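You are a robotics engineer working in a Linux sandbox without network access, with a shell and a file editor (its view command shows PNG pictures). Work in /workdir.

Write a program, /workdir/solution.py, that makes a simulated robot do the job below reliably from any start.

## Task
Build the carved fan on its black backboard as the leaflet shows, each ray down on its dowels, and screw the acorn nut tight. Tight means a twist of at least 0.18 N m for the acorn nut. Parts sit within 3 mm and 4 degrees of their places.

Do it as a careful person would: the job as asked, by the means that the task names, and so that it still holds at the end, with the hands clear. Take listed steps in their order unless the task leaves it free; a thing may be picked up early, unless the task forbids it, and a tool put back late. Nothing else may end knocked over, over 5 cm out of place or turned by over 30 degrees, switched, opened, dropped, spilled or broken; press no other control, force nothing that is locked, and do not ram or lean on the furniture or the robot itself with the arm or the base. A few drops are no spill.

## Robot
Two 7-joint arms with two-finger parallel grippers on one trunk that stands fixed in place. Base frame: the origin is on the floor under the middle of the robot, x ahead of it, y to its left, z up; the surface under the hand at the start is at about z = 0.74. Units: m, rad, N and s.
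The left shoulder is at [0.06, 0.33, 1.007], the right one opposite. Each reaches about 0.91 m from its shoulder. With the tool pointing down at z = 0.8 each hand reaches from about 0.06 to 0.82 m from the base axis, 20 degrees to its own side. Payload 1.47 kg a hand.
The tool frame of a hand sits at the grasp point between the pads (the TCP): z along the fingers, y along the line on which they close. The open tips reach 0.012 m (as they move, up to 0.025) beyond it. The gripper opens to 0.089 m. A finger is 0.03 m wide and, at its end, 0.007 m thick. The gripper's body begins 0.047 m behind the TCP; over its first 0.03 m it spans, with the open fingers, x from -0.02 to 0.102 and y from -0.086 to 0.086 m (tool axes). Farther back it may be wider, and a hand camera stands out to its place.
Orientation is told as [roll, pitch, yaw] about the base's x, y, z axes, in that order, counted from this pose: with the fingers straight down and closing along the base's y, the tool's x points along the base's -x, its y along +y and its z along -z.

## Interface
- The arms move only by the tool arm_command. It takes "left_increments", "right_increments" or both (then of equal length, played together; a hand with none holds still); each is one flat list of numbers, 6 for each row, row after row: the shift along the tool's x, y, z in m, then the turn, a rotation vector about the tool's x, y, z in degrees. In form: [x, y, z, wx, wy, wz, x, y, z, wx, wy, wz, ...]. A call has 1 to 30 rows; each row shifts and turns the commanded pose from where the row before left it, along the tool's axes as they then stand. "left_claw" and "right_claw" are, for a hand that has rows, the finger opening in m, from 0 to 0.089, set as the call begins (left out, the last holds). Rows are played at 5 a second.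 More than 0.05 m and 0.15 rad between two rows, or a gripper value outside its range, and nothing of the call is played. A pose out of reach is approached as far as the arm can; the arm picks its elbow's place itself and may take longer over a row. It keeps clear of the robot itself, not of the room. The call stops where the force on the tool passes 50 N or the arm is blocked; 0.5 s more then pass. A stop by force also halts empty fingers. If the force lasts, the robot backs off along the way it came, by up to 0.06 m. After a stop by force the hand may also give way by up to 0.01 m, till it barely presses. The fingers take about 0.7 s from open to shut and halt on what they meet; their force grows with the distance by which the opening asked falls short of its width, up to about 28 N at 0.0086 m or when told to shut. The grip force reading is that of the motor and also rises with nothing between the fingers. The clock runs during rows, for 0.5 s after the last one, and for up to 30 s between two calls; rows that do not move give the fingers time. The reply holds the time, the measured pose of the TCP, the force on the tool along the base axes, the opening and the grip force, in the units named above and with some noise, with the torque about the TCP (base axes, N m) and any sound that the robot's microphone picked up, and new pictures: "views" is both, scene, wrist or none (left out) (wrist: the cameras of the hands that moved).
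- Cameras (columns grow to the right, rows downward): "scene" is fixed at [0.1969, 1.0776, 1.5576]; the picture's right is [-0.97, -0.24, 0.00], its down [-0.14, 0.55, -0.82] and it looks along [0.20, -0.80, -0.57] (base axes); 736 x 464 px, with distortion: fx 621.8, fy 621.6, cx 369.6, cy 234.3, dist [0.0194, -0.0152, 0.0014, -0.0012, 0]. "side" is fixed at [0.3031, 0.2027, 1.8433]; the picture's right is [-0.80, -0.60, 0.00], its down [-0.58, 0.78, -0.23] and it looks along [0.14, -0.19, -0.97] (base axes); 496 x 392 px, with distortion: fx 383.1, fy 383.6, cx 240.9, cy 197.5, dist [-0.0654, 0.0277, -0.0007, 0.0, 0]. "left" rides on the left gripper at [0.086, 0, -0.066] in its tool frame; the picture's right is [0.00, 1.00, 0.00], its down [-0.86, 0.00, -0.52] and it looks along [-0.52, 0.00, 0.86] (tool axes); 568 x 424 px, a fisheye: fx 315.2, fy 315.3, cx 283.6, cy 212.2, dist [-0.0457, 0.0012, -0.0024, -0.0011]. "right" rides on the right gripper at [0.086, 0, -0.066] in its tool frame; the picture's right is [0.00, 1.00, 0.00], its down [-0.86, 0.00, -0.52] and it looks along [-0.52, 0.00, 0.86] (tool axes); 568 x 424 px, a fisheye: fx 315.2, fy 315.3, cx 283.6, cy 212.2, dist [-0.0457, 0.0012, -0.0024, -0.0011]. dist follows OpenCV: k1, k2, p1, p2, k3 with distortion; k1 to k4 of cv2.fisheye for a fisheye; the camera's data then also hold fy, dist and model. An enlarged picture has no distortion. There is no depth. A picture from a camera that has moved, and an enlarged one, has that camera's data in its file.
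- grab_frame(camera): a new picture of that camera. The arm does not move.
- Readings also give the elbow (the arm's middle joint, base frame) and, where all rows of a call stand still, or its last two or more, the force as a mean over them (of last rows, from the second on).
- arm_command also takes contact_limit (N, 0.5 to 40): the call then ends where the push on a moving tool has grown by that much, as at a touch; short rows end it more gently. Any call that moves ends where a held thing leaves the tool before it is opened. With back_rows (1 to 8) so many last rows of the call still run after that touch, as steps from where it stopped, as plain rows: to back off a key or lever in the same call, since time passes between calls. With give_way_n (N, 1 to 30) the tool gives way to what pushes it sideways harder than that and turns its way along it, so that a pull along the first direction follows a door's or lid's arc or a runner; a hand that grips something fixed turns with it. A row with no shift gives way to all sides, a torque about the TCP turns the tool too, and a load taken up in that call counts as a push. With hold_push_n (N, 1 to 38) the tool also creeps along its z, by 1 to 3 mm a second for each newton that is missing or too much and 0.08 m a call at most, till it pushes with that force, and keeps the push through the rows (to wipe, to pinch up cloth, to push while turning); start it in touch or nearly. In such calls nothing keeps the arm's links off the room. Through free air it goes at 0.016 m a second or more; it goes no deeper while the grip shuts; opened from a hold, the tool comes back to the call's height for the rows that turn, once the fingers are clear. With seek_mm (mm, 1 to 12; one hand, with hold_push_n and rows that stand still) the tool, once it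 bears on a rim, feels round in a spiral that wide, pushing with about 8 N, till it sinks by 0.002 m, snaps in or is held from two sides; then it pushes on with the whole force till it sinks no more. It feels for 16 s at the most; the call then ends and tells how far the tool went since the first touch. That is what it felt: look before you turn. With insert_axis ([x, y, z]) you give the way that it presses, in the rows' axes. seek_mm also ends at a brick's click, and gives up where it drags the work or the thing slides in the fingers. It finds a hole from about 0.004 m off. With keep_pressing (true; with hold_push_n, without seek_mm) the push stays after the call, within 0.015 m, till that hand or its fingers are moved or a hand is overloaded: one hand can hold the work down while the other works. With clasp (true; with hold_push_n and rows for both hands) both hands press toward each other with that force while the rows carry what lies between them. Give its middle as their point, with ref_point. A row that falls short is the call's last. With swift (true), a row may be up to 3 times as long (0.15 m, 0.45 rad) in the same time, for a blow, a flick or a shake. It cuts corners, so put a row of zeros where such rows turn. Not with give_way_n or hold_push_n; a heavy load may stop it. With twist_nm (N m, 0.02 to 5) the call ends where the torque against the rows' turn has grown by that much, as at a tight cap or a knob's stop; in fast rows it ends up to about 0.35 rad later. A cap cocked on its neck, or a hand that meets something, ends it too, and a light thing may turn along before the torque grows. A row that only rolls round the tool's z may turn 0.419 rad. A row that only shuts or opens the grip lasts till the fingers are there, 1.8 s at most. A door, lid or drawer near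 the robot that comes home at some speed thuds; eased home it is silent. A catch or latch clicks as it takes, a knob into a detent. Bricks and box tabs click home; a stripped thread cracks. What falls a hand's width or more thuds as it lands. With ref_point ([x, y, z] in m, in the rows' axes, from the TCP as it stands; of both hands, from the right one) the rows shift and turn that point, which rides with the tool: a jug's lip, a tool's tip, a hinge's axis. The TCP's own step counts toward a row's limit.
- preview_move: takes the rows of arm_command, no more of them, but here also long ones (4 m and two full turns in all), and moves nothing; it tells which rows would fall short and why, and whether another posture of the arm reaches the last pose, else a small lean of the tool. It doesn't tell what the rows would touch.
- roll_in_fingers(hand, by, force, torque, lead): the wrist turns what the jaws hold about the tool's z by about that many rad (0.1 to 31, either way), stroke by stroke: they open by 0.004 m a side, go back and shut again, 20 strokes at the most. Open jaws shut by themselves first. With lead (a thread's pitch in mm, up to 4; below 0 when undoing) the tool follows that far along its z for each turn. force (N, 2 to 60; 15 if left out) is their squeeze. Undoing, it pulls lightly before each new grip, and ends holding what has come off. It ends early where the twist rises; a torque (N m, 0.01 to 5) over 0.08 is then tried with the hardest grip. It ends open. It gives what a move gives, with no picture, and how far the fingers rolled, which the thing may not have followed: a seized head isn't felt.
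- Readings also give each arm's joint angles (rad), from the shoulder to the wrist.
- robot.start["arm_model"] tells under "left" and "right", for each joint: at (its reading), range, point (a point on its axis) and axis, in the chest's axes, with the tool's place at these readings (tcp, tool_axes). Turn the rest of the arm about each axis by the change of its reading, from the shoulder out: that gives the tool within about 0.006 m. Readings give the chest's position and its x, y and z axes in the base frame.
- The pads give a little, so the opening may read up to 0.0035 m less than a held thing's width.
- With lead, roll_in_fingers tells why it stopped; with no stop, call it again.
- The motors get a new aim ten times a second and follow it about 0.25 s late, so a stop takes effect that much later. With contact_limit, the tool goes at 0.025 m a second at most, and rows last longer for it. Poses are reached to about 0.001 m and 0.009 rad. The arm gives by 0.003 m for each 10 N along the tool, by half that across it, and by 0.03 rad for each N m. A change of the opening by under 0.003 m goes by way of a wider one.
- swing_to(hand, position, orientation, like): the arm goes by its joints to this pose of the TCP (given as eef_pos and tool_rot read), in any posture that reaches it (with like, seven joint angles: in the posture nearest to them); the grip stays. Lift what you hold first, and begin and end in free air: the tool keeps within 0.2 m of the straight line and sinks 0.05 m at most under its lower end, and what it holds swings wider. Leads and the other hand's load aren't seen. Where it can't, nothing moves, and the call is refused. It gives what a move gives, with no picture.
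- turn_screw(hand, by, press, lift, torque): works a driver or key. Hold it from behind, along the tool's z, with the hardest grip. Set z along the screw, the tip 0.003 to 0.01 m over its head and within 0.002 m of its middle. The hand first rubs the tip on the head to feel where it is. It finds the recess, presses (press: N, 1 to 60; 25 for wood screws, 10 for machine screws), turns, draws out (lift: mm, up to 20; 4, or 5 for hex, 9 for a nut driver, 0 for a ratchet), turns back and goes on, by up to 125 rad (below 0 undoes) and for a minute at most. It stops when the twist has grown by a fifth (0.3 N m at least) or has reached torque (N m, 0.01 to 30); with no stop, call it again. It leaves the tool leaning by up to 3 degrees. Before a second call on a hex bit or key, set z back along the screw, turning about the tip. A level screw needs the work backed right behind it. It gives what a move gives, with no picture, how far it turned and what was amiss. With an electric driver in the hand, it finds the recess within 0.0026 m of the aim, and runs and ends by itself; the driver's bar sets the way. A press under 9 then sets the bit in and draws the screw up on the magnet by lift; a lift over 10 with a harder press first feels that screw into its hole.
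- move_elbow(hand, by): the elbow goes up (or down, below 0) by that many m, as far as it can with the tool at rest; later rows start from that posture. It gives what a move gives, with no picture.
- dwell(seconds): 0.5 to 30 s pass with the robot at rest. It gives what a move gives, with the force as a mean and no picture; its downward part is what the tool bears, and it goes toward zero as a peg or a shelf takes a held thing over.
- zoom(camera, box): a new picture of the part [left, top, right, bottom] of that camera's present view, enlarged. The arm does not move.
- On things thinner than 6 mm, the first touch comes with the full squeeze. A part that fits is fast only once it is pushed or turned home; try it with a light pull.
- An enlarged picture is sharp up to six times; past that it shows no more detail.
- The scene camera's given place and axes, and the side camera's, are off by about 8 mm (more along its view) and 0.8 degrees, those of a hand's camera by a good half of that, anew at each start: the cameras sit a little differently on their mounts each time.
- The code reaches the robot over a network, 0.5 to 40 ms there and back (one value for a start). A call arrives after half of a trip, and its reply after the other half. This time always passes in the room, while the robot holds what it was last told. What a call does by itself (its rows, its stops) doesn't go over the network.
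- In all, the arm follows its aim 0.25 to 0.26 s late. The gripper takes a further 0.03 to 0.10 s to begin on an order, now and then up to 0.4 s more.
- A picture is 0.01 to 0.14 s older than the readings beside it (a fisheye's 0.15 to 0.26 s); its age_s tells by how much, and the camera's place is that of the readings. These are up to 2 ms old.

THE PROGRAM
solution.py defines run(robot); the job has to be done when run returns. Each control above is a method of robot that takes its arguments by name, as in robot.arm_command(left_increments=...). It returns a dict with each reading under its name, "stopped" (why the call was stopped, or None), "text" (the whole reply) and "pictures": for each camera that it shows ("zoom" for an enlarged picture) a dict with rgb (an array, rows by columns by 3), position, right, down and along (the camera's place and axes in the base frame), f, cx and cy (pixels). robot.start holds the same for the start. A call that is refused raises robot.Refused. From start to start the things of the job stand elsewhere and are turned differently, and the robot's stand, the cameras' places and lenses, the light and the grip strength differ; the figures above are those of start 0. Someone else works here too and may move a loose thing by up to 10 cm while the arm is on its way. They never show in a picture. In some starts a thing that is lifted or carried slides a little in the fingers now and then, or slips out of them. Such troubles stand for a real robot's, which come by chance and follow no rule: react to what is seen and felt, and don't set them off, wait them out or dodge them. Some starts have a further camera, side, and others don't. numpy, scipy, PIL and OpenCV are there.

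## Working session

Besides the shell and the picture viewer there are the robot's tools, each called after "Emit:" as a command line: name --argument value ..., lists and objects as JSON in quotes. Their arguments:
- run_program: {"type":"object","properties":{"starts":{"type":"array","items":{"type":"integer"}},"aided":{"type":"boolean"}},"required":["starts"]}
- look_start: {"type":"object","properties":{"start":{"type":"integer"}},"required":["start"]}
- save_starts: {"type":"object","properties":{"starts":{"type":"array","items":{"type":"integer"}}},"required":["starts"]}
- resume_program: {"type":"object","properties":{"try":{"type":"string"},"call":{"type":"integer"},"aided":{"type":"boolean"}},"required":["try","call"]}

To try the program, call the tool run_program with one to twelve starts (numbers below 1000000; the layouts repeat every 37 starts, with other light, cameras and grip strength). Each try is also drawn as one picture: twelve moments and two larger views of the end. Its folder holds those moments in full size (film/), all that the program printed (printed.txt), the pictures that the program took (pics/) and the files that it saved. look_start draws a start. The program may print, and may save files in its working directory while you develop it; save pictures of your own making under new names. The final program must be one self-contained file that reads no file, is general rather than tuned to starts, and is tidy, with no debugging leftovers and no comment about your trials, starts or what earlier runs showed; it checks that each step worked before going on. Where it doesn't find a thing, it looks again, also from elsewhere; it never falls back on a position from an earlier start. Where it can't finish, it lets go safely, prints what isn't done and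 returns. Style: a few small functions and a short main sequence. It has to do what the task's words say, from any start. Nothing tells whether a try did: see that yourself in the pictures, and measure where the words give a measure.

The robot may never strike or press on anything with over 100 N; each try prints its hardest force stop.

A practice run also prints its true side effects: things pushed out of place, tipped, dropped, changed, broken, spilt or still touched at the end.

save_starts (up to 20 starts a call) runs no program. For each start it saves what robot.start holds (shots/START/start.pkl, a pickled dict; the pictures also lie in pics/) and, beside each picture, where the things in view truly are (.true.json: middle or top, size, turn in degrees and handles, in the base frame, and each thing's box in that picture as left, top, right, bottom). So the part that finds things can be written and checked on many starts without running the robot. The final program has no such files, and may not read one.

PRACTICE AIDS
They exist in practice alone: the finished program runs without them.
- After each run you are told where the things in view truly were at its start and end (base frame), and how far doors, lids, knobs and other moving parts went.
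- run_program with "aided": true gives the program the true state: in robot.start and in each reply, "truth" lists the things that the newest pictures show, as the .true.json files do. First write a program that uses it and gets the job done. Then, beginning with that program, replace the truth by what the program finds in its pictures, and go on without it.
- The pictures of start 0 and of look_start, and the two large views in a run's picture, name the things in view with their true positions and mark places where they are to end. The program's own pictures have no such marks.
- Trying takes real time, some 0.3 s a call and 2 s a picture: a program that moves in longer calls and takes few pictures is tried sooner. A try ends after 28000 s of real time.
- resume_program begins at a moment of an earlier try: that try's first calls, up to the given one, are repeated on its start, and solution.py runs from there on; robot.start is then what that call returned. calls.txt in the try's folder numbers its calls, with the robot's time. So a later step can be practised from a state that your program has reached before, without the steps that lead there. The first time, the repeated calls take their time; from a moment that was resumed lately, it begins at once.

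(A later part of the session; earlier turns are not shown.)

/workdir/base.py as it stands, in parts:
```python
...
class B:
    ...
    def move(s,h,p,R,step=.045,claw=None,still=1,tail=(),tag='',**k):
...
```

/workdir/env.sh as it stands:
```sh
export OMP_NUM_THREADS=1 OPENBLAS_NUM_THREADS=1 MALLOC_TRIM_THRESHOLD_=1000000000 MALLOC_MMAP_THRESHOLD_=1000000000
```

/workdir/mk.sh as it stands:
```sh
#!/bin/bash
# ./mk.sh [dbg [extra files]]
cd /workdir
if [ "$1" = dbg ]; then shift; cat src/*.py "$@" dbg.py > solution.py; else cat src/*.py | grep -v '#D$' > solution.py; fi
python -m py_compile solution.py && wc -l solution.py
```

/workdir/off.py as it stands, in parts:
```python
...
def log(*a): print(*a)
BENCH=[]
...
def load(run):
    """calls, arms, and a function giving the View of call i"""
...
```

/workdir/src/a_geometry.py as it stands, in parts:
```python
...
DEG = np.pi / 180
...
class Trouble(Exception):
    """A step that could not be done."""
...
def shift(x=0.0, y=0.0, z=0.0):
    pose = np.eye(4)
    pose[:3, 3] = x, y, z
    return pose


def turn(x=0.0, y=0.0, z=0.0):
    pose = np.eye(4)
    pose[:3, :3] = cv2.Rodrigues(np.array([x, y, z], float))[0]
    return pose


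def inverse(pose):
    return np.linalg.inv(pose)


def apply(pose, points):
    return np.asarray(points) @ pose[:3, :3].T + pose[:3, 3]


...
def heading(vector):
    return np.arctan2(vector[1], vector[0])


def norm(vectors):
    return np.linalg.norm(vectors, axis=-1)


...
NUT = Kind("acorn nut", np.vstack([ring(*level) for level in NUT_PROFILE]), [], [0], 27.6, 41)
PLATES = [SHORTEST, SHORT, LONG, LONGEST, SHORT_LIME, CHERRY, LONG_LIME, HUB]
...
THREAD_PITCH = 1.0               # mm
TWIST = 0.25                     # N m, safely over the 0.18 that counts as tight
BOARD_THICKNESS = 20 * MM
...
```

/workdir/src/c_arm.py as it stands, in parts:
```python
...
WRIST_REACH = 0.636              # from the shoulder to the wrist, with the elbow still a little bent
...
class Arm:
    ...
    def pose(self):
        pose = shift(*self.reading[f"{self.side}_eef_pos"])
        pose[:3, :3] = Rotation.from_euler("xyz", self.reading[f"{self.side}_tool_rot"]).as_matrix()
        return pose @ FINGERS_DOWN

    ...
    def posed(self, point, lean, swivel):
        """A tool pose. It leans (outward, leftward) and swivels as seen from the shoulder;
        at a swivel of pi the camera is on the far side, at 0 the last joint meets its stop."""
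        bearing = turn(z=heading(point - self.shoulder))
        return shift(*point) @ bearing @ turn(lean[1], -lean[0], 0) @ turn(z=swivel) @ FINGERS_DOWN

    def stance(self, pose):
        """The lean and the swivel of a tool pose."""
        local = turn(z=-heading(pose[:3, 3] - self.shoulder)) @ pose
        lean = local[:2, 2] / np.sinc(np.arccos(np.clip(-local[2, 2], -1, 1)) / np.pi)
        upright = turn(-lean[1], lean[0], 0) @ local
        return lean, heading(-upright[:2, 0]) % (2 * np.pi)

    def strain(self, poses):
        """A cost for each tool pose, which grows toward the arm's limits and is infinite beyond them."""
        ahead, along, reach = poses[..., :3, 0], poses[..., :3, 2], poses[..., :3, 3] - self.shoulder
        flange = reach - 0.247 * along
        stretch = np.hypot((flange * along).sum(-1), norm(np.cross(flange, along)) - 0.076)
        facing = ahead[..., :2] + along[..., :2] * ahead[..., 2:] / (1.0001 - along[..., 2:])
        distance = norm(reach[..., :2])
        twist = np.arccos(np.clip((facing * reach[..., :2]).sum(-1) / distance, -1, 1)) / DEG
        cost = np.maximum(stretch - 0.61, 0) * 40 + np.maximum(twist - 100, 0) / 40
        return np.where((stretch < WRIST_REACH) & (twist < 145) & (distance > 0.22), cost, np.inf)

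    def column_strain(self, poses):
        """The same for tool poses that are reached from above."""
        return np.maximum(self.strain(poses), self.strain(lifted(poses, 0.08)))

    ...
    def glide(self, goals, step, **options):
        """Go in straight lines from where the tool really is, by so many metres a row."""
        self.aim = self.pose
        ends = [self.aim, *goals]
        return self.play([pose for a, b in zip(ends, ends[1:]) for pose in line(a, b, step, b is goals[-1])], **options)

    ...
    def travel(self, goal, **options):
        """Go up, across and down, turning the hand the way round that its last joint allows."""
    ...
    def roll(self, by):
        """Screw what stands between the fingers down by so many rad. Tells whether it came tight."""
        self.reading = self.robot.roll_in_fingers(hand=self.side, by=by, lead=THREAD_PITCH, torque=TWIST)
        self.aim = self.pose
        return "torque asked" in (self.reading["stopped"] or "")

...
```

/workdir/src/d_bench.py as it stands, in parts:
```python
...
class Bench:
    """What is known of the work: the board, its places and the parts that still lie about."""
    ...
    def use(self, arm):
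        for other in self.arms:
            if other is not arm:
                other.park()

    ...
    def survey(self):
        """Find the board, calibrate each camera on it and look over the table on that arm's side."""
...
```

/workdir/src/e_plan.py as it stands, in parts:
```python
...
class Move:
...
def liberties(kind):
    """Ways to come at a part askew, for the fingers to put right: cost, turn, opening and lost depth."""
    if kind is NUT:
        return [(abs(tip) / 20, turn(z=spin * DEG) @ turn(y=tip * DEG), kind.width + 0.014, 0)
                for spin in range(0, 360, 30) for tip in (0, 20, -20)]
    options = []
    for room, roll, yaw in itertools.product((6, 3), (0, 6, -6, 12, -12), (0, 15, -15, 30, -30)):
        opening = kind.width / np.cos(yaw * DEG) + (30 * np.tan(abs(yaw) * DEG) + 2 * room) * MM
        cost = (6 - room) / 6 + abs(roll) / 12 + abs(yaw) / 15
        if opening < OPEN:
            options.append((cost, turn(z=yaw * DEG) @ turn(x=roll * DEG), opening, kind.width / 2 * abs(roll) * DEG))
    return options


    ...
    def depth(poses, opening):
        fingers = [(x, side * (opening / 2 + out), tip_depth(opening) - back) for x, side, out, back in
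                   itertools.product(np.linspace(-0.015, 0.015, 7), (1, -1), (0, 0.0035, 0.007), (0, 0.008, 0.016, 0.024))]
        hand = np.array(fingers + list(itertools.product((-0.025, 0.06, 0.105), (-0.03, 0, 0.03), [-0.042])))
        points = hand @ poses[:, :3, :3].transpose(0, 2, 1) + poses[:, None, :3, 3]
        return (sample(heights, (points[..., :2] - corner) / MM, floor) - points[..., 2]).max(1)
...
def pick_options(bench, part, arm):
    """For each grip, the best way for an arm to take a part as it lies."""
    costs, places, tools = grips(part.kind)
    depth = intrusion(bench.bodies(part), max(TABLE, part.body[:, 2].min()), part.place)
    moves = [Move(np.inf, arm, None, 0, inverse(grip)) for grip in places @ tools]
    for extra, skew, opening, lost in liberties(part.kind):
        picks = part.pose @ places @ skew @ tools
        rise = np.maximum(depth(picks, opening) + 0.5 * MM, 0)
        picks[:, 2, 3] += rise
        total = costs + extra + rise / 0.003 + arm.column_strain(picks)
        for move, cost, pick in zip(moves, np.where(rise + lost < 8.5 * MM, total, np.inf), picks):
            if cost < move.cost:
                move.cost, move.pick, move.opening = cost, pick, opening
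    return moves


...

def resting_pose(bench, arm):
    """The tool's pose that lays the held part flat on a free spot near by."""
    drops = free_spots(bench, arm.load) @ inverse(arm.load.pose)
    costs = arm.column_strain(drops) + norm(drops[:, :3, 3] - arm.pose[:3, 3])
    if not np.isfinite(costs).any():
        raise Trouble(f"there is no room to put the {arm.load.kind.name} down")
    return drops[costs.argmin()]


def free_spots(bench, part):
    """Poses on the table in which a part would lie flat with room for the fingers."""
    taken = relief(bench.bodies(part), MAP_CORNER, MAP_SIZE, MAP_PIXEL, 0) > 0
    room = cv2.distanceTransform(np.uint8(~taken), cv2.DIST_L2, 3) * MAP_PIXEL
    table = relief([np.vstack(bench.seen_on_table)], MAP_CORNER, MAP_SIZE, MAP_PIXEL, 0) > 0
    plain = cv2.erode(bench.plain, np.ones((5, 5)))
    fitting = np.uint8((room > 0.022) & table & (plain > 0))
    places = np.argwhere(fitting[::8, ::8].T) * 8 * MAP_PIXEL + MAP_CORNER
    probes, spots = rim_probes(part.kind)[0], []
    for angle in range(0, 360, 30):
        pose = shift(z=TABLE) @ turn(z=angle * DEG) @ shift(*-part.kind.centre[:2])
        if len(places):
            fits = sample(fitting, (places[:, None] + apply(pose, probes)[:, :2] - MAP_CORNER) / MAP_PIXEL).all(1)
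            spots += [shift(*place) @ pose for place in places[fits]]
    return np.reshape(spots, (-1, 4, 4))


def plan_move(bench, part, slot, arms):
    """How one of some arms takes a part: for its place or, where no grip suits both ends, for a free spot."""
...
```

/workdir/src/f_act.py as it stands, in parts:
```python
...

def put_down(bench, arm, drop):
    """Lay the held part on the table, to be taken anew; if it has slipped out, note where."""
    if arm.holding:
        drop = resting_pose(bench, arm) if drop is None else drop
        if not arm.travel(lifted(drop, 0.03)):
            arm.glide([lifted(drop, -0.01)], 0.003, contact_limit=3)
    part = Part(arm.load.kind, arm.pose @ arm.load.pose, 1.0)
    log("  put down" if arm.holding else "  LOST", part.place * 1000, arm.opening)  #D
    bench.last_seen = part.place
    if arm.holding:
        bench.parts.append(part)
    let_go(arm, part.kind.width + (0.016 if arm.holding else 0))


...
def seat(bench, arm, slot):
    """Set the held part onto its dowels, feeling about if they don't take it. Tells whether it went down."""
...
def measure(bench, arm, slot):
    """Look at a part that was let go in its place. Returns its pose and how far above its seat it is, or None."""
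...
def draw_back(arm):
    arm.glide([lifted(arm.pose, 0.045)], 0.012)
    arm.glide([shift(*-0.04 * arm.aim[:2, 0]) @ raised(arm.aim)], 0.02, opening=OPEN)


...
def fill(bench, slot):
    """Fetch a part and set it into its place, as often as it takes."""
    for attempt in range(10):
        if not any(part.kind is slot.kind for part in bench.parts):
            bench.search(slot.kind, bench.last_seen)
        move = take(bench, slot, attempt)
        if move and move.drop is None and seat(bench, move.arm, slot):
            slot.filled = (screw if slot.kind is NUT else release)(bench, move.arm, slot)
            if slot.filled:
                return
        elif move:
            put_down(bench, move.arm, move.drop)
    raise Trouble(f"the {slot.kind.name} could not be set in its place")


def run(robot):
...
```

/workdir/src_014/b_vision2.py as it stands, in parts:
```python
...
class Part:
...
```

```bash
cd /workdir && . env.sh; cat >> off.py <<'E'
def bench_at(run,call=None):
    """the Bench as it was before a call"""
    C,arms,view,_=load(run); S=pickle.load(open(f'/workdir/runs/{run}/states.pkl','rb')); cal=pickle.load(open(f'/workdir/runs/{run}/cal.pkl','rb'))
    call=max(k for k in S if call is None or k<=call); st=S[call]
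    b=Bench(arms['left'].robot); b.arms=list(arms.values()); b.board=st['board']; K={k.name:k for k in PLATES+[NUT]}
    for s,f in zip(b.slots,st['filled']): s.filled=f
    b.parts=[Part(K[n],p,m) for n,p,m in st['parts']]; b.ready=[arms[s] for s in st['ready']]; b.plain,b.seen_on_table=cal[2:]
    for a,l in zip(b.arms,st['loads']):
        a.load=l and Part(K[l[0]],l[1]); a.reading=next(C[j][2] for j in range(call-1,-1,-1) if 'left_width' in C[j][2]); a.aim=a.pose
    return b,C,view
E
python - <<'E'
exec(open('off.py').read())
b,C,view=bench_at('016_start30')
n=[p for p in b.parts if p.kind is NUT][0]; print(n.pose,n.place,n.merit)
for a in b.ready: print(a.side,a.shoulder,[round(m.cost,1) for m in pick_options(b,n,a)])
import collections
for r in ['014_start9','014_start24']:
    C=pickle.load(open(f'runs/{r}/calls.pkl','rb'))
    print(collections.Counter(k for c in C for k in c[2] if not k.startswith(('left_','right_'))))
    for i,c in enumerate(C):
        if c[2].get('stopped') and 'held thing' in c[2]['stopped']: print(i,[l for l in c[2]['text'].split('\n') if not l.startswith(('left','right','chest'))],[l for l in C[i+1][2]['text'].split('\n') if not l.startswith(('left','right','chest'))])
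E
```

```text
[[ 0.05 -0.92  0.39  0.73]
 [-0.03  0.39  0.92 -0.17]
 [-1.   -0.06 -0.01  0.76]
 [ 0.    0.    0.    1.  ]] [ 0.74 -0.16  0.76] 2.0
left [0.06 0.33 1.01] [inf, inf, inf, inf, inf, inf, inf, inf]
right [ 0.06 -0.33  1.01] [inf, inf, inf, inf, inf, inf, inf, inf]
Counter({'stopped': 335, 'text': 335, 'pictures': 335, 't': 245, 'chest position': 245, 'chest axes': 245, "right joints allow a turn about the tool's z of": 133, "left joints allow a turn about the tool's z of": 107, 'taken': 12, '1.32 times; it has an f, cx and cy of its own': 7, 'stopped in row 9 (left hand)': 5, '1.33 times; it has an f, cx and cy of its own': 5, 'stopped in row 9 (right hand)': 5, 'stopped in row 8 (left hand)': 3, '1.34 times; it has an f, cx and cy of its own': 3, '1.12 times; it has an f, cx and cy of its own': 2, '1.14 times; it has an f, cx and cy of its own': 2, '1.31 times; it has an f, cx and cy of its own': 2, '1.36 times; it has an f, cx and cy of its own': 2, '2.10 times; it has an f, cx and cy of its own': 2, '1.35 times; it has an f, cx and cy of its own': 2, '1.80 times; it has an f, cx and cy of its own': 2, '2.30 times; it has an f, cx and cy of its own': 2, '2.15 times; it has an f, cx and cy of its own': 2, '1.84 times; it has an f, cx and cy of its own': 2, 'stopped in row 10 (right hand)': 2, '1.94 times; it has an f, cx and cy of its own': 2, '1.57 times; it has an f, cx and cy of its own': 2, 'arm_model': 1, '1.07 times; it has an f, cx and cy of its own': 1, '1.29 times; it has an f, cx and cy of its own': 1, '1.21 times; it has an f, cx and cy of its own': 1, '1.00 times; it has an f, cx and cy of its own': 1, '2.61 times; it has an f, cx and cy of its own': 1, '1.74 times; it has an f, cx and cy of its own': 1, '2.66 times; it has an f, cx and cy of its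 own': 1, '2.62 times; it has an f, cx and cy of its own': 1, '2.09 times; it has an f, cx and cy of its own': 1, '2.20 times; it has an f, cx and cy of its own': 1, '2.18 times; it has an f, cx and cy of its own': 1, '1.72 times; it has an f, cx and cy of its own': 1, '2.37 times; it has an f, cx and cy of its own': 1, '1.54 times; it has an f, cx and cy of its own': 1, '2.26 times; it has an f, cx and cy of its own': 1, 'stopped in row 14 (left hand)': 1, '2.32 times; it has an f, cx and cy of its own': 1, '2.27 times; it has an f, cx and cy of its own': 1, '2.29 times; it has an f, cx and cy of its own': 1, '2.04 times; it has an f, cx and cy of its own': 1, '1.61 times; it has an f, cx and cy of its own': 1, '1.89 times; it has an f, cx and cy of its own': 1, 'stopped in row 10 (left hand)': 1, '1.76 times; it has an f, cx and cy of its own': 1, '3.09 times; it has an f, cx and cy of its own': 1, '1.30 times; it has an f, cx and cy of its own': 1, '2.78 times; it has an f, cx and cy of its own': 1, '2.97 times; it has an f, cx and cy of its own': 1, 'stopped in row 8 (right hand)': 1, '2.84 times; it has an f, cx and cy of its own': 1, '2.16 times; it has an f, cx and cy of its own': 1, '1.85 times; it has an f, cx and cy of its own': 1, '2.36 times; it has an f, cx and cy of its own': 1, '2.14 times; it has an f, cx and cy of its own': 1, '1.65 times; it has an f, cx and cy of its own': 1, '2.58 times; it has an f, cx and cy of its own': 1, '1.66 times; it has an f, cx and cy of its own': 1, '2.13 times; it has an f, cx and cy of its own': 1, '2.21 times; it has an f, cx and cy of its own': 1, '2.60 times; it has an f, cx and cy of its own': 1, '1.78 times; it has an f, cx and cy of its own': 1, 'stopped in row 13 (right hand)': 1, '2.00 times; it has an f, cx and cy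 of its own': 1})
118 ['t: 270.7', 'stopped in row 14 (left hand): the held thing left the tool; the commanded pose is now the measured one'] ['t: 271.6']
204 ['t: 449.6', 'stopped in row 9 (left hand): the held thing left the tool; the commanded pose is now the measured one'] ['t: 450.8']
236 ['t: 519.3', 'stopped in row 8 (right hand): the held thing left the tool; the commanded pose is now the measured one'] ['t: 520.4']
Counter({'stopped': 303, 'text': 303, 'pictures': 303, 't': 220, 'chest position': 220, 'chest axes': 220, "left joints allow a turn about the tool's z of": 141, "right joints allow a turn about the tool's z of": 74, '1.33 times; it has an f, cx and cy of its own': 11, 'taken': 10, 'stopped in row 9 (left hand)': 8, '1.87 times; it has an f, cx and cy of its own': 3, '1.40 times; it has an f, cx and cy of its own': 2, '1.74 times; it has an f, cx and cy of its own': 2, '1.60 times; it has an f, cx and cy of its own': 2, '2.11 times; it has an f, cx and cy of its own': 2, '1.57 times; it has an f, cx and cy of its own': 2, 'stopped in row 9 (right hand)': 2, '2.66 times; it has an f, cx and cy of its own': 2, 'arm_model': 1, '1.25 times; it has an f, cx and cy of its own': 1, '1.24 times; it has an f, cx and cy of its own': 1, '0.98 times; it has an f, cx and cy of its own': 1, '1.13 times; it has an f, cx and cy of its own': 1, '0.97 times; it has an f, cx and cy of its own': 1, '1.00 times; it has an f, cx and cy of its own': 1, '1.15 times; it has an f, cx and cy of its own': 1, '0.94 times; it has an f, cx and cy of its own': 1, '1.18 times; it has an f, cx and cy of its own': 1, '1.16 times; it has an f, cx and cy of its own': 1, '2.80 times; it has an f, cx and cy of its own': 1, '1.89 times; it has an f, cx and cy of its own': 1, '1.78 times; it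 has an f, cx and cy of its own': 1, '2.79 times; it has an f, cx and cy of its own': 1, '1.91 times; it has an f, cx and cy of its own': 1, '1.76 times; it has an f, cx and cy of its own': 1, '1.34 times; it has an f, cx and cy of its own': 1, '2.56 times; it has an f, cx and cy of its own': 1, '2.42 times; it has an f, cx and cy of its own': 1, '1.54 times; it has an f, cx and cy of its own': 1, '2.13 times; it has an f, cx and cy of its own': 1, '1.53 times; it has an f, cx and cy of its own': 1, 'stopped in row 7 (left hand)': 1, '1.30 times; it has an f, cx and cy of its own': 1, '1.83 times; it has an f, cx and cy of its own': 1, 'stopped in row 6 (left hand)': 1, '1.43 times; it has an f, cx and cy of its own': 1, '1.58 times; it has an f, cx and cy of its own': 1, '3.17 times; it has an f, cx and cy of its own': 1, '2.17 times; it has an f, cx and cy of its own': 1, 'stopped in row 10 (right hand)': 1, '2.04 times; it has an f, cx and cy of its own': 1, '1.35 times; it has an f, cx and cy of its own': 1, '3.26 times; it has an f, cx and cy of its own': 1, '2.23 times; it has an f, cx and cy of its own': 1, '2.05 times; it has an f, cx and cy of its own': 1, '1.73 times; it has an f, cx and cy of its own': 1, '1.84 times; it has an f, cx and cy of its own': 1, '2.46 times; it has an f, cx and cy of its own': 1, 'stopped in row 7 (right hand)': 1, '1.32 times; it has an f, cx and cy of its own': 1, '2.06 times; it has an f, cx and cy of its own': 1, '1.29 times; it has an f, cx and cy of its own': 1, '2.27 times; it has an f, cx and cy of its own': 1, '1.64 times; it has an f, cx and cy of its own': 1, '2.49 times; it has an f, cx and cy of its own': 1, '1.81 times; it has an f, cx and cy of its own': 1, '1.72 times; it has an f, cx and cy of its own': 1, '1.31 times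; it has an f, cx and cy of its own': 1, '2.86 times; it has an f, cx and cy of its own': 1, '2.25 times; it has an f, cx and cy of its own': 1})
148 ['t: 310.5', 'stopped in row 7 (left hand): the held thing left the tool; the commanded pose is now the measured one'] ['t: 311.6']
241 ['t: 496.1', 'stopped in row 7 (right hand): the held thing left the tool; the commanded pose is now the measured one'] ['t: 497.3']
```

View /workdir/runs/016_start30/film.png

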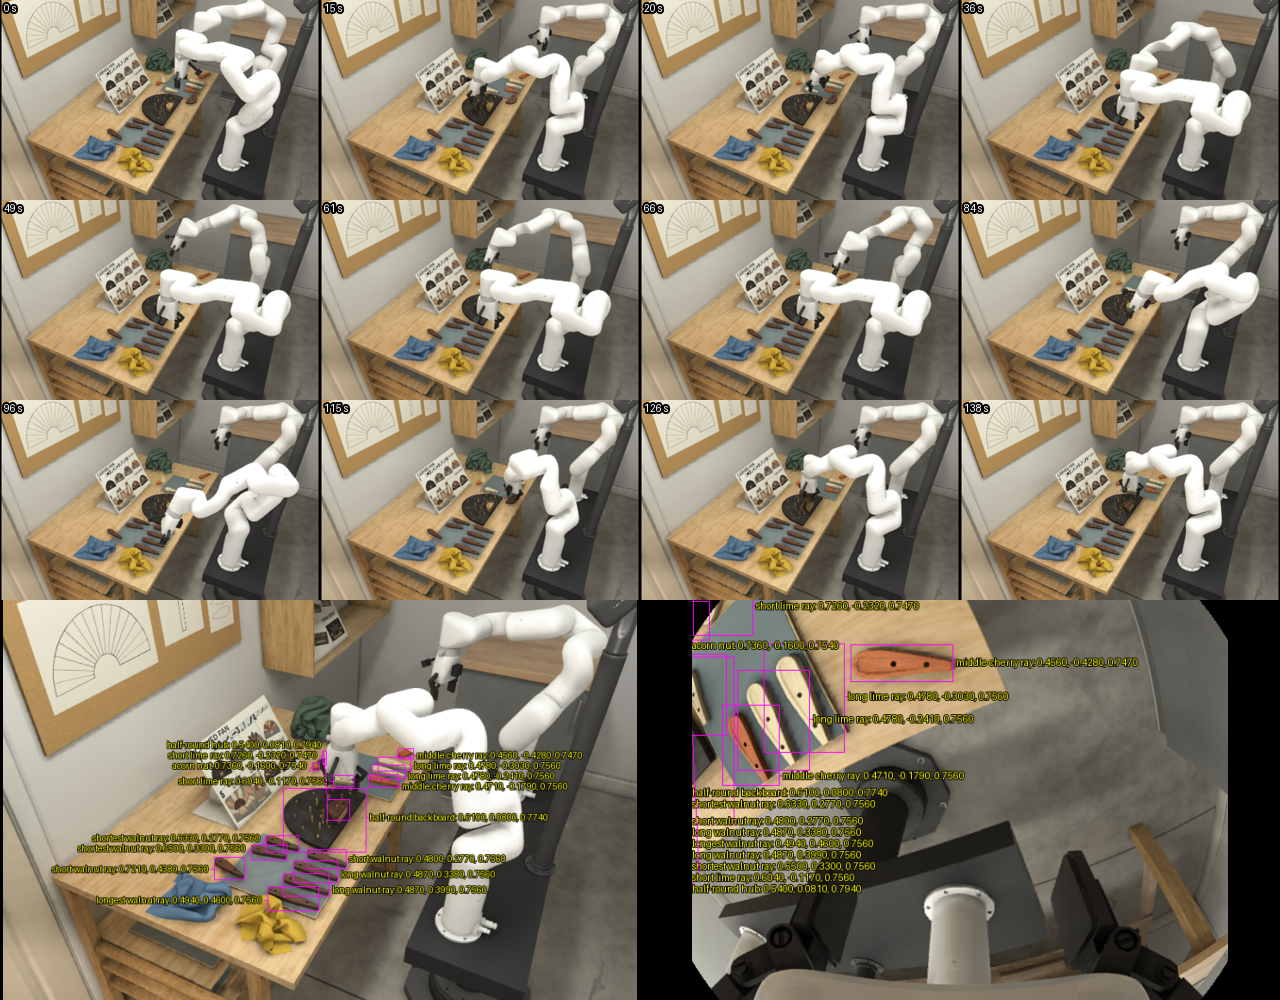

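```bash
cd /workdir && . env.sh; python - <<'E'
import pickle,numpy as np
for s in (0,5,10,30):
    st=pickle.load(open(f'shots/{s}/start.pkl','rb'))
    for h in('left','right'): print(s,h,np.round(st['arm_model'][h]['range'],2).tolist())
E
```

```text
0 left [[-3.05, 3.05], [-2.02, 2.06], [-3.05, 3.05], [-0.05, 3.16], [-3.05, 3.05], [-1.66, 3.11], [-3.05, 3.05]]
0 right [[-3.05, 3.05], [-2.02, 2.06], [-3.05, 3.05], [-0.05, 3.16], [-3.05, 3.05], [-1.66, 3.11], [-3.05, 3.05]]
5 left [[-3.05, 3.05], [-2.02, 2.06], [-3.05, 3.05], [-0.05, 3.16], [-3.05, 3.05], [-1.66, 3.11], [-3.05, 3.05]]
5 right [[-3.05, 3.05], [-2.02, 2.06], [-3.05, 3.05], [-0.05, 3.16], [-3.05, 3.05], [-1.66, 3.11], [-3.05, 3.05]]
10 left [[-3.05, 3.05], [-2.02, 2.06], [-3.05, 3.05], [-0.05, 3.16], [-3.05, 3.05], [-1.66, 3.11], [-3.05, 3.05]]
10 right [[-3.05, 3.05], [-2.02, 2.06], [-3.05, 3.05], [-0.05, 3.16], [-3.05, 3.05], [-1.66, 3.11], [-3.05, 3.05]]
30 left [[-3.05, 3.05], [-2.02, 2.06], [-3.05, 3.05], [-0.05, 3.16], [-3.05, 3.05], [-1.66, 3.11], [-3.05, 3.05]]
30 right [[-3.05, 3.05], [-2.02, 2.06], [-3.05, 3.05], [-0.05, 3.16], [-3.05, 3.05], [-1.66, 3.11], [-3.05, 3.05]]
```

```bash
cd /workdir && cat > ed.py <<'E'
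def sub(f,a,b,n=1):
    s=open(f).read(); assert a in s,(f,a); open(f,'w').write(s.replace(a,b,n))
A,B,B2,C,D,Ee,F=['src/'+x+'.py' for x in 'a_geometry b_vision b_vision2 c_arm d_bench e_plan f_act'.split()]
E
python - <<'E'
exec(open('ed.py').read())
sub(A,"TWIST = 0.25 ","TWIST = 0.3  ")
sub(Ee,'''    """Ways to come at a part askew, for the fingers to put right: cost, turn, opening and lost depth."""
    if kind is NUT:
        return [(abs(tip) / 20, turn(z=spin * DEG) @ turn(y=tip * DEG), kind.width + 0.014, 0)
                for spin in range(0, 360, 30) for tip in (0, 20, -20)]
''','''    """Ways to come at a part askew, for the fingers to put right: cost, turn, opening and lost depth.
    A nut that is put down a little tipped rights itself; one that stays on its side is only brought nearer."""
    if kind is NUT:
        return [(abs(tip) / 20, turn(z=spin * DEG) @ turn(y=tip * DEG), kind.width + 0.014, 0)
                for spin in range(0, 360, 15) for tip in (0, 25, -25, 90, -90)]
''')
sub(Ee,'''def resting_pose(bench, arm):
    """The tool's pose that lays the held part flat on a free spot near by."""
    drops = free_spots(bench, arm.load) @ inverse(arm.load.pose)
    costs = arm.column_strain(drops) + norm(drops[:, :3, 3] - arm.pose[:3, 3])
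    if not np.isfinite(costs).any():
        raise Trouble(f"there is no room to put the {arm.load.kind.name} down")
    return drops[costs.argmin()]
''','''def resting_pose(bench, move):
    """The tool's pose that lays the held part flat on a free spot near by, or else back where it lay."""
    arm = move.arm
    drops = free_spots(bench, arm.load) @ inverse(arm.load.pose)
    costs = arm.column_strain(drops) + norm(drops[:, :3, 3] - arm.pose[:3, 3])
    return drops[costs.argmin()] if np.isfinite(costs).any() else move.pick
''')
sub(Ee,"(room > 0.022)","(room > (0.06 if part.kind is NUT else 0.022))")
sub(F,'''def put_down(bench, arm, drop):
    """Lay the held part on the table, to be taken anew; if it has slipped out, note where."""
    if arm.holding:
        drop = resting_pose(bench, arm) if drop is None else drop
''','''def put_down(bench, move):
    """Lay the held part on the table, to be taken anew; if it has slipped out, note where."""
    arm = move.arm
    if arm.holding:
        drop = resting_pose(bench, move) if move.drop is None else move.drop
''')
sub(F,'''        if move and move.drop is None and seat(bench, move.arm, slot):
            slot.filled = (screw if slot.kind is NUT else release)(bench, move.arm, slot)
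            if slot.filled:
                return
        elif move:
            put_down(bench, move.arm, move.drop)
''','''        try:
            if move and move.drop is None and seat(bench, move.arm, slot):
                slot.filled = (screw if slot.kind is NUT else release)(bench, move.arm, slot)
        finally:
            if move and move.arm.load:
                put_down(bench, move)
        if slot.filled:
            return
''')
E
cat > x_nut.py <<'E'

def run(robot):
    global TWIST
    bench=Bench(robot); BENCH.append(bench); bench.survey()
    fill(bench,bench.slots[-2]); slot=bench.slots[-1]
    A=[]; _screw=globals()['screw']
    def sc(b,arm,s): A.append(arm); return _screw(b,arm,s)
    globals()['screw']=sc
    fill(bench,slot); arm=A[-1]; s=arm.side
    def bd():
        a=measure(bench,arm,slot); log('   board',bench.board[:3,3]*1000,heading(bench.board[:2,0])/DEG)
    point=apply(bench.board@slot.pose,[0,0,.030]); arm.travel(arm.posed(point+[0,0,.03],(0,0),np.pi),opening=.045); bd()
    for TWIST in (.3,.4,.5,.7):
        point=apply(bench.board@slot.pose,[0,0,.030]); arm.glide([arm.posed(point,(0,0),arm.stance(arm.pose)[1])],.003,contact_limit=4)
        arm.roll(.45); log([l for l in arm.reading['text'].split('\n') if not l.startswith(('left','right','chest'))]); bd()
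    draw_back(arm); bench.use(None)
E
. env.sh; python - <<'E'
exec(open('off.py').read())
b,C,view=bench_at('016_start30')
n=[p for p in b.parts if p.kind is NUT][0]; slot=b.slots[-1]
for s in b.slots: s.filled=s is not slot
b.parts=[n]
for pl in ([.736,-.16],[.83,-.33],[.55,-.3],[.45,.05]):
  out=[]
  for ang in range(0,360,30):
    n.pose=shift(*pl,.7535)@turn(z=ang*DEG)@turn(y=88*DEG)@shift(*-NUT.centre); t=time.time()
    m=plan_move(b,n,slot,b.ready)
    if m is None: out.append('none'); continue
    e=m.drop@inverse(m.pick)@n.pose
    out.append('%s %.1f tilt%.0f lean%.0f/%.0f'%(m.arm.side[0],m.cost,np.arccos(e[2,2])/DEG,np.arccos(-m.pick[2,2])/DEG,np.arccos(-m.drop[2,2])/DEG))
  print(pl,out,time.time()-t)
E
```

```text
[0.736, -0.16] ['r 7.4 tilt90 lean12/10', 'r 7.4 tilt90 lean12/10', 'r 7.4 tilt90 lean12/10', 'r 7.0 tilt25 lean20/50', 'l 4.7 tilt0 lean78/10', 'l 4.7 tilt0 lean78/10', 'r 4.7 tilt0 lean78/10', 'r 4.7 tilt0 lean78/10', 'r 4.7 tilt0 lean78/10', 'r 5.1 tilt25 lean13/50', 'r 7.0 tilt25 lean20/50', 'r 7.4 tilt90 lean12/10'] 0.3415045738220215
[0.83, -0.33] ['r 7.6 tilt90 lean22/20', 'r 7.8 tilt90 lean32/30', 'r 8.7 tilt90 lean42/40', 'r 9.6 tilt90 lean17/10', 'r 5.6 tilt25 lean73/10', 'r 4.7 tilt0 lean78/10', 'r 4.7 tilt0 lean78/10', 'r 4.7 tilt0 lean78/10', 'r 5.6 tilt25 lean73/10', 'r 9.6 tilt90 lean17/10', 'r 8.7 tilt90 lean42/40', 'r 7.8 tilt90 lean32/30'] 0.23177242279052734
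[0.55, -0.3] ['r 4.9 tilt25 lean13/50', 'r 4.9 tilt25 lean13/50', 'r 4.9 tilt25 lean13/50', 'l 4.7 tilt0 lean78/10', 'l 4.7 tilt0 lean78/10', 'l 4.7 tilt0 lean78/10', 'r 4.7 tilt0 lean78/10', 'r 4.7 tilt0 lean78/10', 'r 4.7 tilt0 lean78/10', 'r 4.7 tilt0 lean78/10', 'r 4.9 tilt25 lean13/50', 'r 4.9 tilt25 lean13/50'] 0.2232983112335205
[0.45, 0.05] ['l 7.1 tilt25 lean13/50', 'l 7.2 tilt90 lean2/0', 'l 5.6 tilt25 lean63/0', 'l 4.7 tilt0 lean78/10', 'l 4.7 tilt0 lean78/10', 'l 4.7 tilt0 lean78/10', 'l 4.7 tilt0 lean78/10', 'l 4.7 tilt0 lean78/10', 'l 4.7 tilt0 lean78/10', 'r 4.7 tilt0 lean78/10', 'l 4.9 tilt25 lean13/50', 'l 7.0 tilt25 lean20/50'] 0.30987024307250977
```

```bash
cd /workdir && python - <<'E'
exec(open('ed.py').read())
sub(C,'''        return np.where((stretch < WRIST_REACH) & (twist < 145) & (distance > 0.22), cost, np.inf)
''','''        steep = along[..., 2] < -np.cos(54 * DEG)
        return np.where((stretch < WRIST_REACH) & (twist < 145) & (distance > 0.22) & steep, cost, np.inf)
''')
sub(Ee,"total = costs + extra + rise / 0.003 + arm.column_strain(picks)","total = costs + extra + rise / 0.003 + 2 * (1 + picks[:, 2, 2]) + arm.column_strain(picks)")
E
. env.sh; cat > t_nut.py <<'E'
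exec(open('off.py').read())
b,C,view=bench_at('016_start30')
n=[p for p in b.parts if p.kind is NUT][0]; slot=b.slots[-1]
for s in b.slots: s.filled=s is not slot
b.parts=[n]
for pl in ([.736,-.16],[.83,-.33],[.55,-.3],[.45,.05]):
  out=[]
  for ang in range(0,360,30):
    n.pose=shift(*pl,.7535)@turn(z=ang*DEG)@turn(y=88*DEG)@shift(*-NUT.centre); t=time.time()
    m=plan_move(b,n,slot,b.ready)
    if m is None: out.append('none'); continue
    e=m.drop@inverse(m.pick)@n.pose
    out.append('%s%.1f t%.0f l%.0f/%.0f'%(m.arm.side[0],m.cost,np.arccos(e[2,2])/DEG,np.arccos(-m.pick[2,2])/DEG,np.arccos(-m.drop[2,2])/DEG))
  print(pl,' | '.join(out))
E
python t_nut.py
```

```text
[0.736, -0.16] r7.4 t90 l12/10 | r7.4 t90 l12/10 | r7.4 t90 l12/10 | r7.2 t25 l20/50 | r5.2 t25 l13/50 | r5.9 t25 l13/50 | r6.6 t25 l43/20 | r6.6 t25 l43/20 | r5.8 t25 l13/50 | r5.2 t25 l13/50 | r7.2 t25 l20/50 | r7.4 t90 l12/10
[0.83, -0.33] r7.7 t90 l22/20 | r8.1 t90 l22/20 | r9.3 t90 l42/40 | r9.7 t90 l17/10 | r7.2 t25 l43/20 | r6.6 t25 l43/20 | r6.6 t25 l43/20 | r6.6 t25 l43/20 | r7.2 t25 l43/20 | r9.7 t90 l17/10 | r9.3 t90 l42/40 | r8.1 t90 l22/20
[0.55, -0.3] r5.0 t25 l13/50 | r5.0 t25 l13/50 | r5.0 t25 l13/50 | r5.0 t25 l13/50 | r5.4 t25 l13/50 | l6.6 t25 l43/20 | r6.6 t25 l43/20 | r6.6 t25 l43/20 | r5.5 t25 l13/50 | r5.0 t25 l13/50 | r5.0 t25 l13/50 | r5.0 t25 l13/50
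[0.45, 0.05] l7.1 t25 l13/50 | l7.2 t90 l2/0 | l6.6 t25 l43/20 | r5.0 t25 l13/50 | r5.0 t25 l13/50 | r5.1 t25 l13/50 | r5.9 t25 l13/50 | l5.3 t25 l13/50 | l5.0 t25 l13/50 | l5.0 t25 l13/50 | l5.0 t25 l13/50 | l7.1 t25 l13/50
```

```bash
cd /workdir && python - <<'E'
exec(open('ed.py').read())
sub(Ee,"return [(abs(tip) / 20, turn(z=spin","return [(abs(tip) / 15, turn(z=spin")
sub(C,'''        cost = np.maximum(stretch - 0.61, 0) * 40 + np.maximum(twist - 100, 0) / 40
''','''        sideways = np.cross(reach, along)[..., 2] / distance
        cost = np.maximum(stretch - 0.61, 0) * 40 + np.maximum(twist - 100, 0) / 40 + sideways ** 2
''')
E
. env.sh; python t_nut.py | cut -c1-200; ./mk.sh dbg x_nut.py
```

```text
[0.736, -0.16] r8.9 t90 l12/10 | r8.9 t90 l12/10 | r8.6 t25 l20/50 | r7.7 t25 l20/50 | r5.6 t25 l13/50 | r6.3 t25 l13/50 | r7.1 t25 l43/20 | r7.1 t25 l43/20 | r6.3 t25 l13/50 | r5.7 t25 l13/50 | r7.7 
[0.83, -0.33] r9.2 t90 l22/20 | r9.6 t90 l22/20 | r10.8 t90 l19/10 | r11.2 t90 l17/10 | r8.0 t25 l43/20 | r7.1 t25 l43/20 | r7.0 t25 l43/20 | r7.1 t25 l43/20 | r8.0 t25 l43/20 | r11.2 t90 l17/10 | r10
[0.55, -0.3] r5.4 t25 l13/50 | r5.4 t25 l13/50 | r5.5 t25 l13/50 | r5.5 t25 l13/50 | r5.9 t25 l13/50 | l7.1 t25 l43/20 | r7.0 t25 l43/20 | r7.1 t25 l43/20 | r6.0 t25 l13/50 | r5.5 t25 l13/50 | r5.5 t2
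[0.45, 0.05] l7.6 t25 l13/50 | r8.7 t90 l2/0 | l7.5 t25 l43/20 | r5.5 t25 l13/50 | r5.5 t25 l13/50 | r5.6 t25 l13/50 | r6.3 t25 l13/50 | l5.8 t25 l13/50 | l5.5 t25 l13/50 | l5.4 t25 l13/50 | l5.4 t25 
1375 solution.py
```

Emit:
run_program --starts '[30,67,13,10]'

```text
start 30: the program ran to its end; ended at 163 s after 75 calls; force stops 0; side effects: none; picture: runs/017_start30/film.png
truly, at the start (base frame, m): half-round backboard middle [0.609, 0.08, 0.774], turned -90.0 degrees; shortest walnut ray middle [0.633, 0.277, 0.756], turned 0.0 degrees; short walnut ray middle [0.721, 0.438, 0.756], turned -17.0 degrees; long walnut ray middle [0.487, 0.338, 0.756], turned 0.0 degrees; longest walnut ray middle [0.494, 0.46, 0.756], turned 0.0 degrees; long walnut ray middle [0.487, 0.399, 0.756], turned 0.0 degrees; short walnut ray middle [0.48, 0.277, 0.756], turned 0.0 degrees; shortest walnut ray middle [0.65, 0.33, 0.756], turned 7.0 degrees; short lime ray middle [0.726, -0.232, 0.747], turned 123.0 degrees; middle cherry ray middle [0.456, -0.428, 0.747], turned 63.0 degrees; long lime ray middle [0.478, -0.303, 0.756], turned 0.0 degrees; long lime ray middle [0.478, -0.241, 0.756], turned 0.0 degrees; middle cherry ray middle [0.471, -0.179, 0.756], turned 0.0 degrees; short lime ray middle [0.604, -0.117, 0.756], turned 0.0 degrees; half-round hub middle [0.427, -0.08, 0.754], turned 75.0 degrees; acorn nut middle [0.736, -0.16, 0.754], turned 158.0 degrees
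truly, at the end (base frame, m): half-round backboard middle [0.61, 0.08, 0.774], turned -90.0 degrees; shortest walnut ray middle [0.633, 0.277, 0.756], turned 0.0 degrees; short walnut ray middle [0.721, 0.438, 0.756], turned -17.0 degrees; long walnut ray middle [0.487, 0.338, 0.756], turned 0.0 degrees; longest walnut ray middle [0.494, 0.46, 0.756], turned 0.0 degrees; long walnut ray middle [0.487, 0.399, 0.756], turned 0.0 degrees; short walnut ray middle [0.48, 0.277, 0.756], turned 0.0 degrees; shortest walnut ray middle [0.65, 0.33, 0.756], turned 7.0 degrees; short lime ray middle [0.726, -0.232, 0.747], turned 123.0 degrees; middle cherry ray middle [0.456, -0.428, 0.747], turned 63.0 degrees; long lime ray middle [0.478, -0.303, 0.756], turned 0.0 degrees; long lime ray middle [0.478, -0.241, 0.756], turned 0.0 degrees; middle cherry ray middle [0.471, -0.179, 0.756], turned 0.0 degrees; short lime ray middle [0.604, -0.117, 0.756], turned 0.0 degrees; half-round hub middle [0.54, 0.081, 0.794], turned -90.0 degrees; acorn nut middle [0.411, 0.069, 0.754], turned 151.0 degrees
Traceback (most recent call last):
  File "solution.py", line 1370, in run
    try: _run(REC)
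         ~~~~^^^^^
  File "solution.py", line 1328, in run
    fill(bench,slot); arm=A[-1]; s=arm.side
    ~~~~^^^^^^^^^^^^
  File "solution.py", line 1297, in fill
    move = take(bench, slot, attempt)
  File "solution.py", line 1117, in take
    part, move = choose(bench, slot)
                 ~~~~~~^^^^^^^^^^^^^
  File "solution.py", line 1111, in choose
    raise Trouble(f"the {slot.kind.name} lies where the hands cannot take it")
<run_path>.Trouble: the acorn nut lies where the hands cannot take it

real 240 cpu 30

start 67: the program ran to its end; ended at 256 s after 98 calls; force stops 0; side effects: none; picture: runs/017_start67/film.png
truly, at the start (base frame, m): half-round backboard middle [0.609, 0.08, 0.774], turned -90.0 degrees; shortest walnut ray middle [0.633, 0.277, 0.756], turned 0.0 degrees; short walnut ray middle [0.721, 0.438, 0.756], turned -17.0 degrees; long walnut ray middle [0.487, 0.338, 0.756], turned 0.0 degrees; longest walnut ray middle [0.494, 0.46, 0.756], turned 0.0 degrees; long walnut ray middle [0.487, 0.399, 0.756], turned 0.0 degrees; short walnut ray middle [0.48, 0.277, 0.756], turned 0.0 degrees; shortest walnut ray middle [0.65, 0.33, 0.756], turned 7.0 degrees; short lime ray middle [0.727, -0.232, 0.747], turned 123.0 degrees; middle cherry ray middle [0.456, -0.428, 0.747], turned 63.0 degrees; long lime ray middle [0.478, -0.303, 0.756], turned 0.0 degrees; long lime ray middle [0.478, -0.241, 0.756], turned 0.0 degrees; middle cherry ray middle [0.471, -0.179, 0.756], turned 0.0 degrees; short lime ray middle [0.604, -0.117, 0.756], turned 0.0 degrees; half-round hub middle [0.427, -0.079, 0.754], turned 75.0 degrees; acorn nut middle [0.736, -0.16, 0.754], turned 158.0 degrees
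truly, at the end (base frame, m): half-round backboard middle [0.609, 0.08, 0.774], turned -90.0 degrees; shortest walnut ray middle [0.633, 0.277, 0.756], turned 0.0 degrees; short walnut ray middle [0.721, 0.438, 0.756], turned -17.0 degrees; long walnut ray middle [0.487, 0.338, 0.756], turned 0.0 degrees; longest walnut ray middle [0.494, 0.46, 0.756], turned 0.0 degrees; long walnut ray middle [0.487, 0.399, 0.756], turned 0.0 degrees; short walnut ray middle [0.48, 0.277, 0.756], turned 0.0 degrees; shortest walnut ray middle [0.65, 0.33, 0.756], turned 7.0 degrees; short lime ray middle [0.727, -0.232, 0.747], turned 123.0 degrees; middle cherry ray middle [0.456, -0.428, 0.747], turned 63.0 degrees; long lime ray middle [0.478, -0.303, 0.756], turned 0.0 degrees; long lime ray middle [0.478, -0.241, 0.756], turned 0.0 degrees; middle cherry ray middle [0.471, -0.179, 0.756], turned 0.0 degrees; short lime ray middle [0.604, -0.117, 0.756], turned 0.0 degrees; half-round hub middle [0.539, 0.081, 0.794], turned -90.0 degrees; acorn nut middle [0.412, 0.083, 0.754], turned 151.0 degrees
Traceback (most recent call last):
  File "solution.py", line 1370, in run
    try: _run(REC)
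         ~~~~^^^^^
  File "solution.py", line 1328, in run
    fill(bench,slot); arm=A[-1]; s=arm.side
    ~~~~^^^^^^^^^^^^
  File "solution.py", line 1297, in fill
    move = take(bench, slot, attempt)
  File "solution.py", line 1117, in take
    part, move = choose(bench, slot)
                 ~~~~~~^^^^^^^^^^^^^
  File "solution.py", line 1111, in choose
    raise Trouble(f"the {slot.kind.name} lies where the hands cannot take it")
<run_path>.Trouble: the acorn nut lies where the hands cannot take it

real 386 cpu 85

start 13: the program ran to its end; ended at 391 s after 112 calls; force stops 0; side effects: none; picture: runs/017_start13/film.png
truly, at the start (base frame, m): half-round backboard middle [0.709, 0.03, 0.774], turned -90.0 degrees; shortest walnut ray middle [0.745, 0.239, 0.756], turned -176.0 degrees; short walnut ray middle [0.765, 0.358, 0.756], turned 176.0 degrees; long walnut ray middle [0.587, 0.288, 0.756], turned 0.0 degrees; longest walnut ray middle [0.594, 0.41, 0.756], turned 0.0 degrees; long walnut ray middle [0.587, 0.349, 0.756], turned 0.0 degrees; short walnut ray middle [0.58, 0.227, 0.756], turned 0.0 degrees; shortest walnut ray middle [0.733, 0.288, 0.756], turned 0.0 degrees; short lime ray middle [0.564, -0.262, 0.756], turned -160.0 degrees; middle cherry ray middle [0.571, -0.167, 0.756], turned 0.0 degrees; long lime ray middle [0.578, -0.353, 0.756], turned 0.0 degrees; long lime ray middle [0.566, -0.469, 0.747], turned -148.0 degrees; middle cherry ray middle [0.527, -0.028, 0.747], turned 56.0 degrees; short lime ray middle [0.704, -0.167, 0.756], turned 0.0 degrees; half-round hub middle [0.714, -0.378, 0.756], turned 22.0 degrees; acorn nut middle [0.824, -0.305, 0.756], turned -168.0 degrees
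truly, at the end (base frame, m): half-round backboard middle [0.707, 0.03, 0.774], turned -90.0 degrees; shortest walnut ray middle [0.745, 0.239, 0.756], turned -176.0 degrees; short walnut ray middle [0.765, 0.358, 0.756], turned 176.0 degrees; long walnut ray middle [0.587, 0.288, 0.756], turned 0.0 degrees; longest walnut ray middle [0.594, 0.41, 0.756], turned 0.0 degrees; long walnut ray middle [0.587, 0.349, 0.756], turned 0.0 degrees; short walnut ray middle [0.58, 0.227, 0.756], turned 0.0 degrees; shortest walnut ray middle [0.733, 0.288, 0.756], turned 0.0 degrees; short lime ray middle [0.564, -0.262, 0.756], turned -160.0 degrees; middle cherry ray middle [0.571, -0.167, 0.756], turned 0.0 degrees; long lime ray middle [0.578, -0.353, 0.756], turned 0.0 degrees; long lime ray middle [0.566, -0.469, 0.747], turned -148.0 degrees; middle cherry ray middle [0.527, -0.028, 0.747], turned 56.0 degrees; short lime ray middle [0.704, -0.167, 0.756], turned 0.0 degrees; half-round hub middle [0.637, 0.03, 0.794], turned -90.0 degrees; acorn nut middle [0.636, 0.03, 0.817], turned -174.0 degrees
real 541 cpu 31

start 10: the program ran to its end; ended at 413 s after 120 calls; force stops 0; side effects: none; picture: runs/017_start10/film.png
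truly, at the start (base frame, m): half-round backboard middle [0.516, 0.488, 0.774], turned -45.0 degrees; shortest walnut ray middle [0.399, 0.367, 0.747], turned 107.0 degrees; short walnut ray middle [0.33, 0.754, 0.756], turned -122.0 degrees; long walnut ray middle [0.247, 0.583, 0.756], turned 45.0 degrees; longest walnut ray middle [0.165, 0.675, 0.756], turned 45.0 degrees; long walnut ray middle [0.204, 0.626, 0.756], turned 45.0 degrees; short walnut ray middle [0.285, 0.535, 0.756], turned 45.0 degrees; shortest walnut ray middle [0.35, 0.687, 0.756], turned 45.0 degrees; short lime ray middle [0.586, 0.282, 0.756], turned -136.0 degrees; middle cherry ray middle [0.474, 0.252, 0.752], turned -60.0 degrees; long lime ray middle [0.723, 0.13, 0.756], turned -120.0 degrees; long lime ray middle [0.65, 0.168, 0.756], turned 45.0 degrees; middle cherry ray middle [0.601, 0.206, 0.756], turned 45.0 degrees; short lime ray middle [0.786, 0.384, 0.747], turned -31.0 degrees; half-round hub middle [0.734, 0.294, 0.755], turned 21.0 degrees; acorn nut middle [0.858, 0.198, 0.756], turned -66.0 degrees
truly, at the end (base frame, m): half-round backboard middle [0.513, 0.487, 0.774], turned -46.0 degrees; shortest walnut ray middle [0.405, 0.366, 0.747], turned 101.0 degrees; short walnut ray middle [0.33, 0.754, 0.756], turned -122.0 degrees; long walnut ray middle [0.247, 0.583, 0.756], turned 45.0 degrees; longest walnut ray middle [0.165, 0.675, 0.756], turned 45.0 degrees; long walnut ray middle [0.204, 0.626, 0.756], turned 45.0 degrees; short walnut ray middle [0.285, 0.535, 0.756], turned 45.0 degrees; shortest walnut ray middle [0.35, 0.687, 0.756], turned 45.0 degrees; short lime ray middle [0.586, 0.282, 0.756], turned -136.0 degrees; middle cherry ray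 middle [0.474, 0.252, 0.752], turned -60.0 degrees; long lime ray middle [0.723, 0.13, 0.756], turned -120.0 degrees; long lime ray middle [0.65, 0.168, 0.756], turned 45.0 degrees; middle cherry ray middle [0.601, 0.206, 0.756], turned 45.0 degrees; short lime ray middle [0.786, 0.384, 0.747], turned -31.0 degrees; half-round hub middle [0.463, 0.438, 0.794], turned -46.0 degrees; acorn nut middle [0.462, 0.437, 0.817], turned 44.0 degrees
real 577 cpu 51
```

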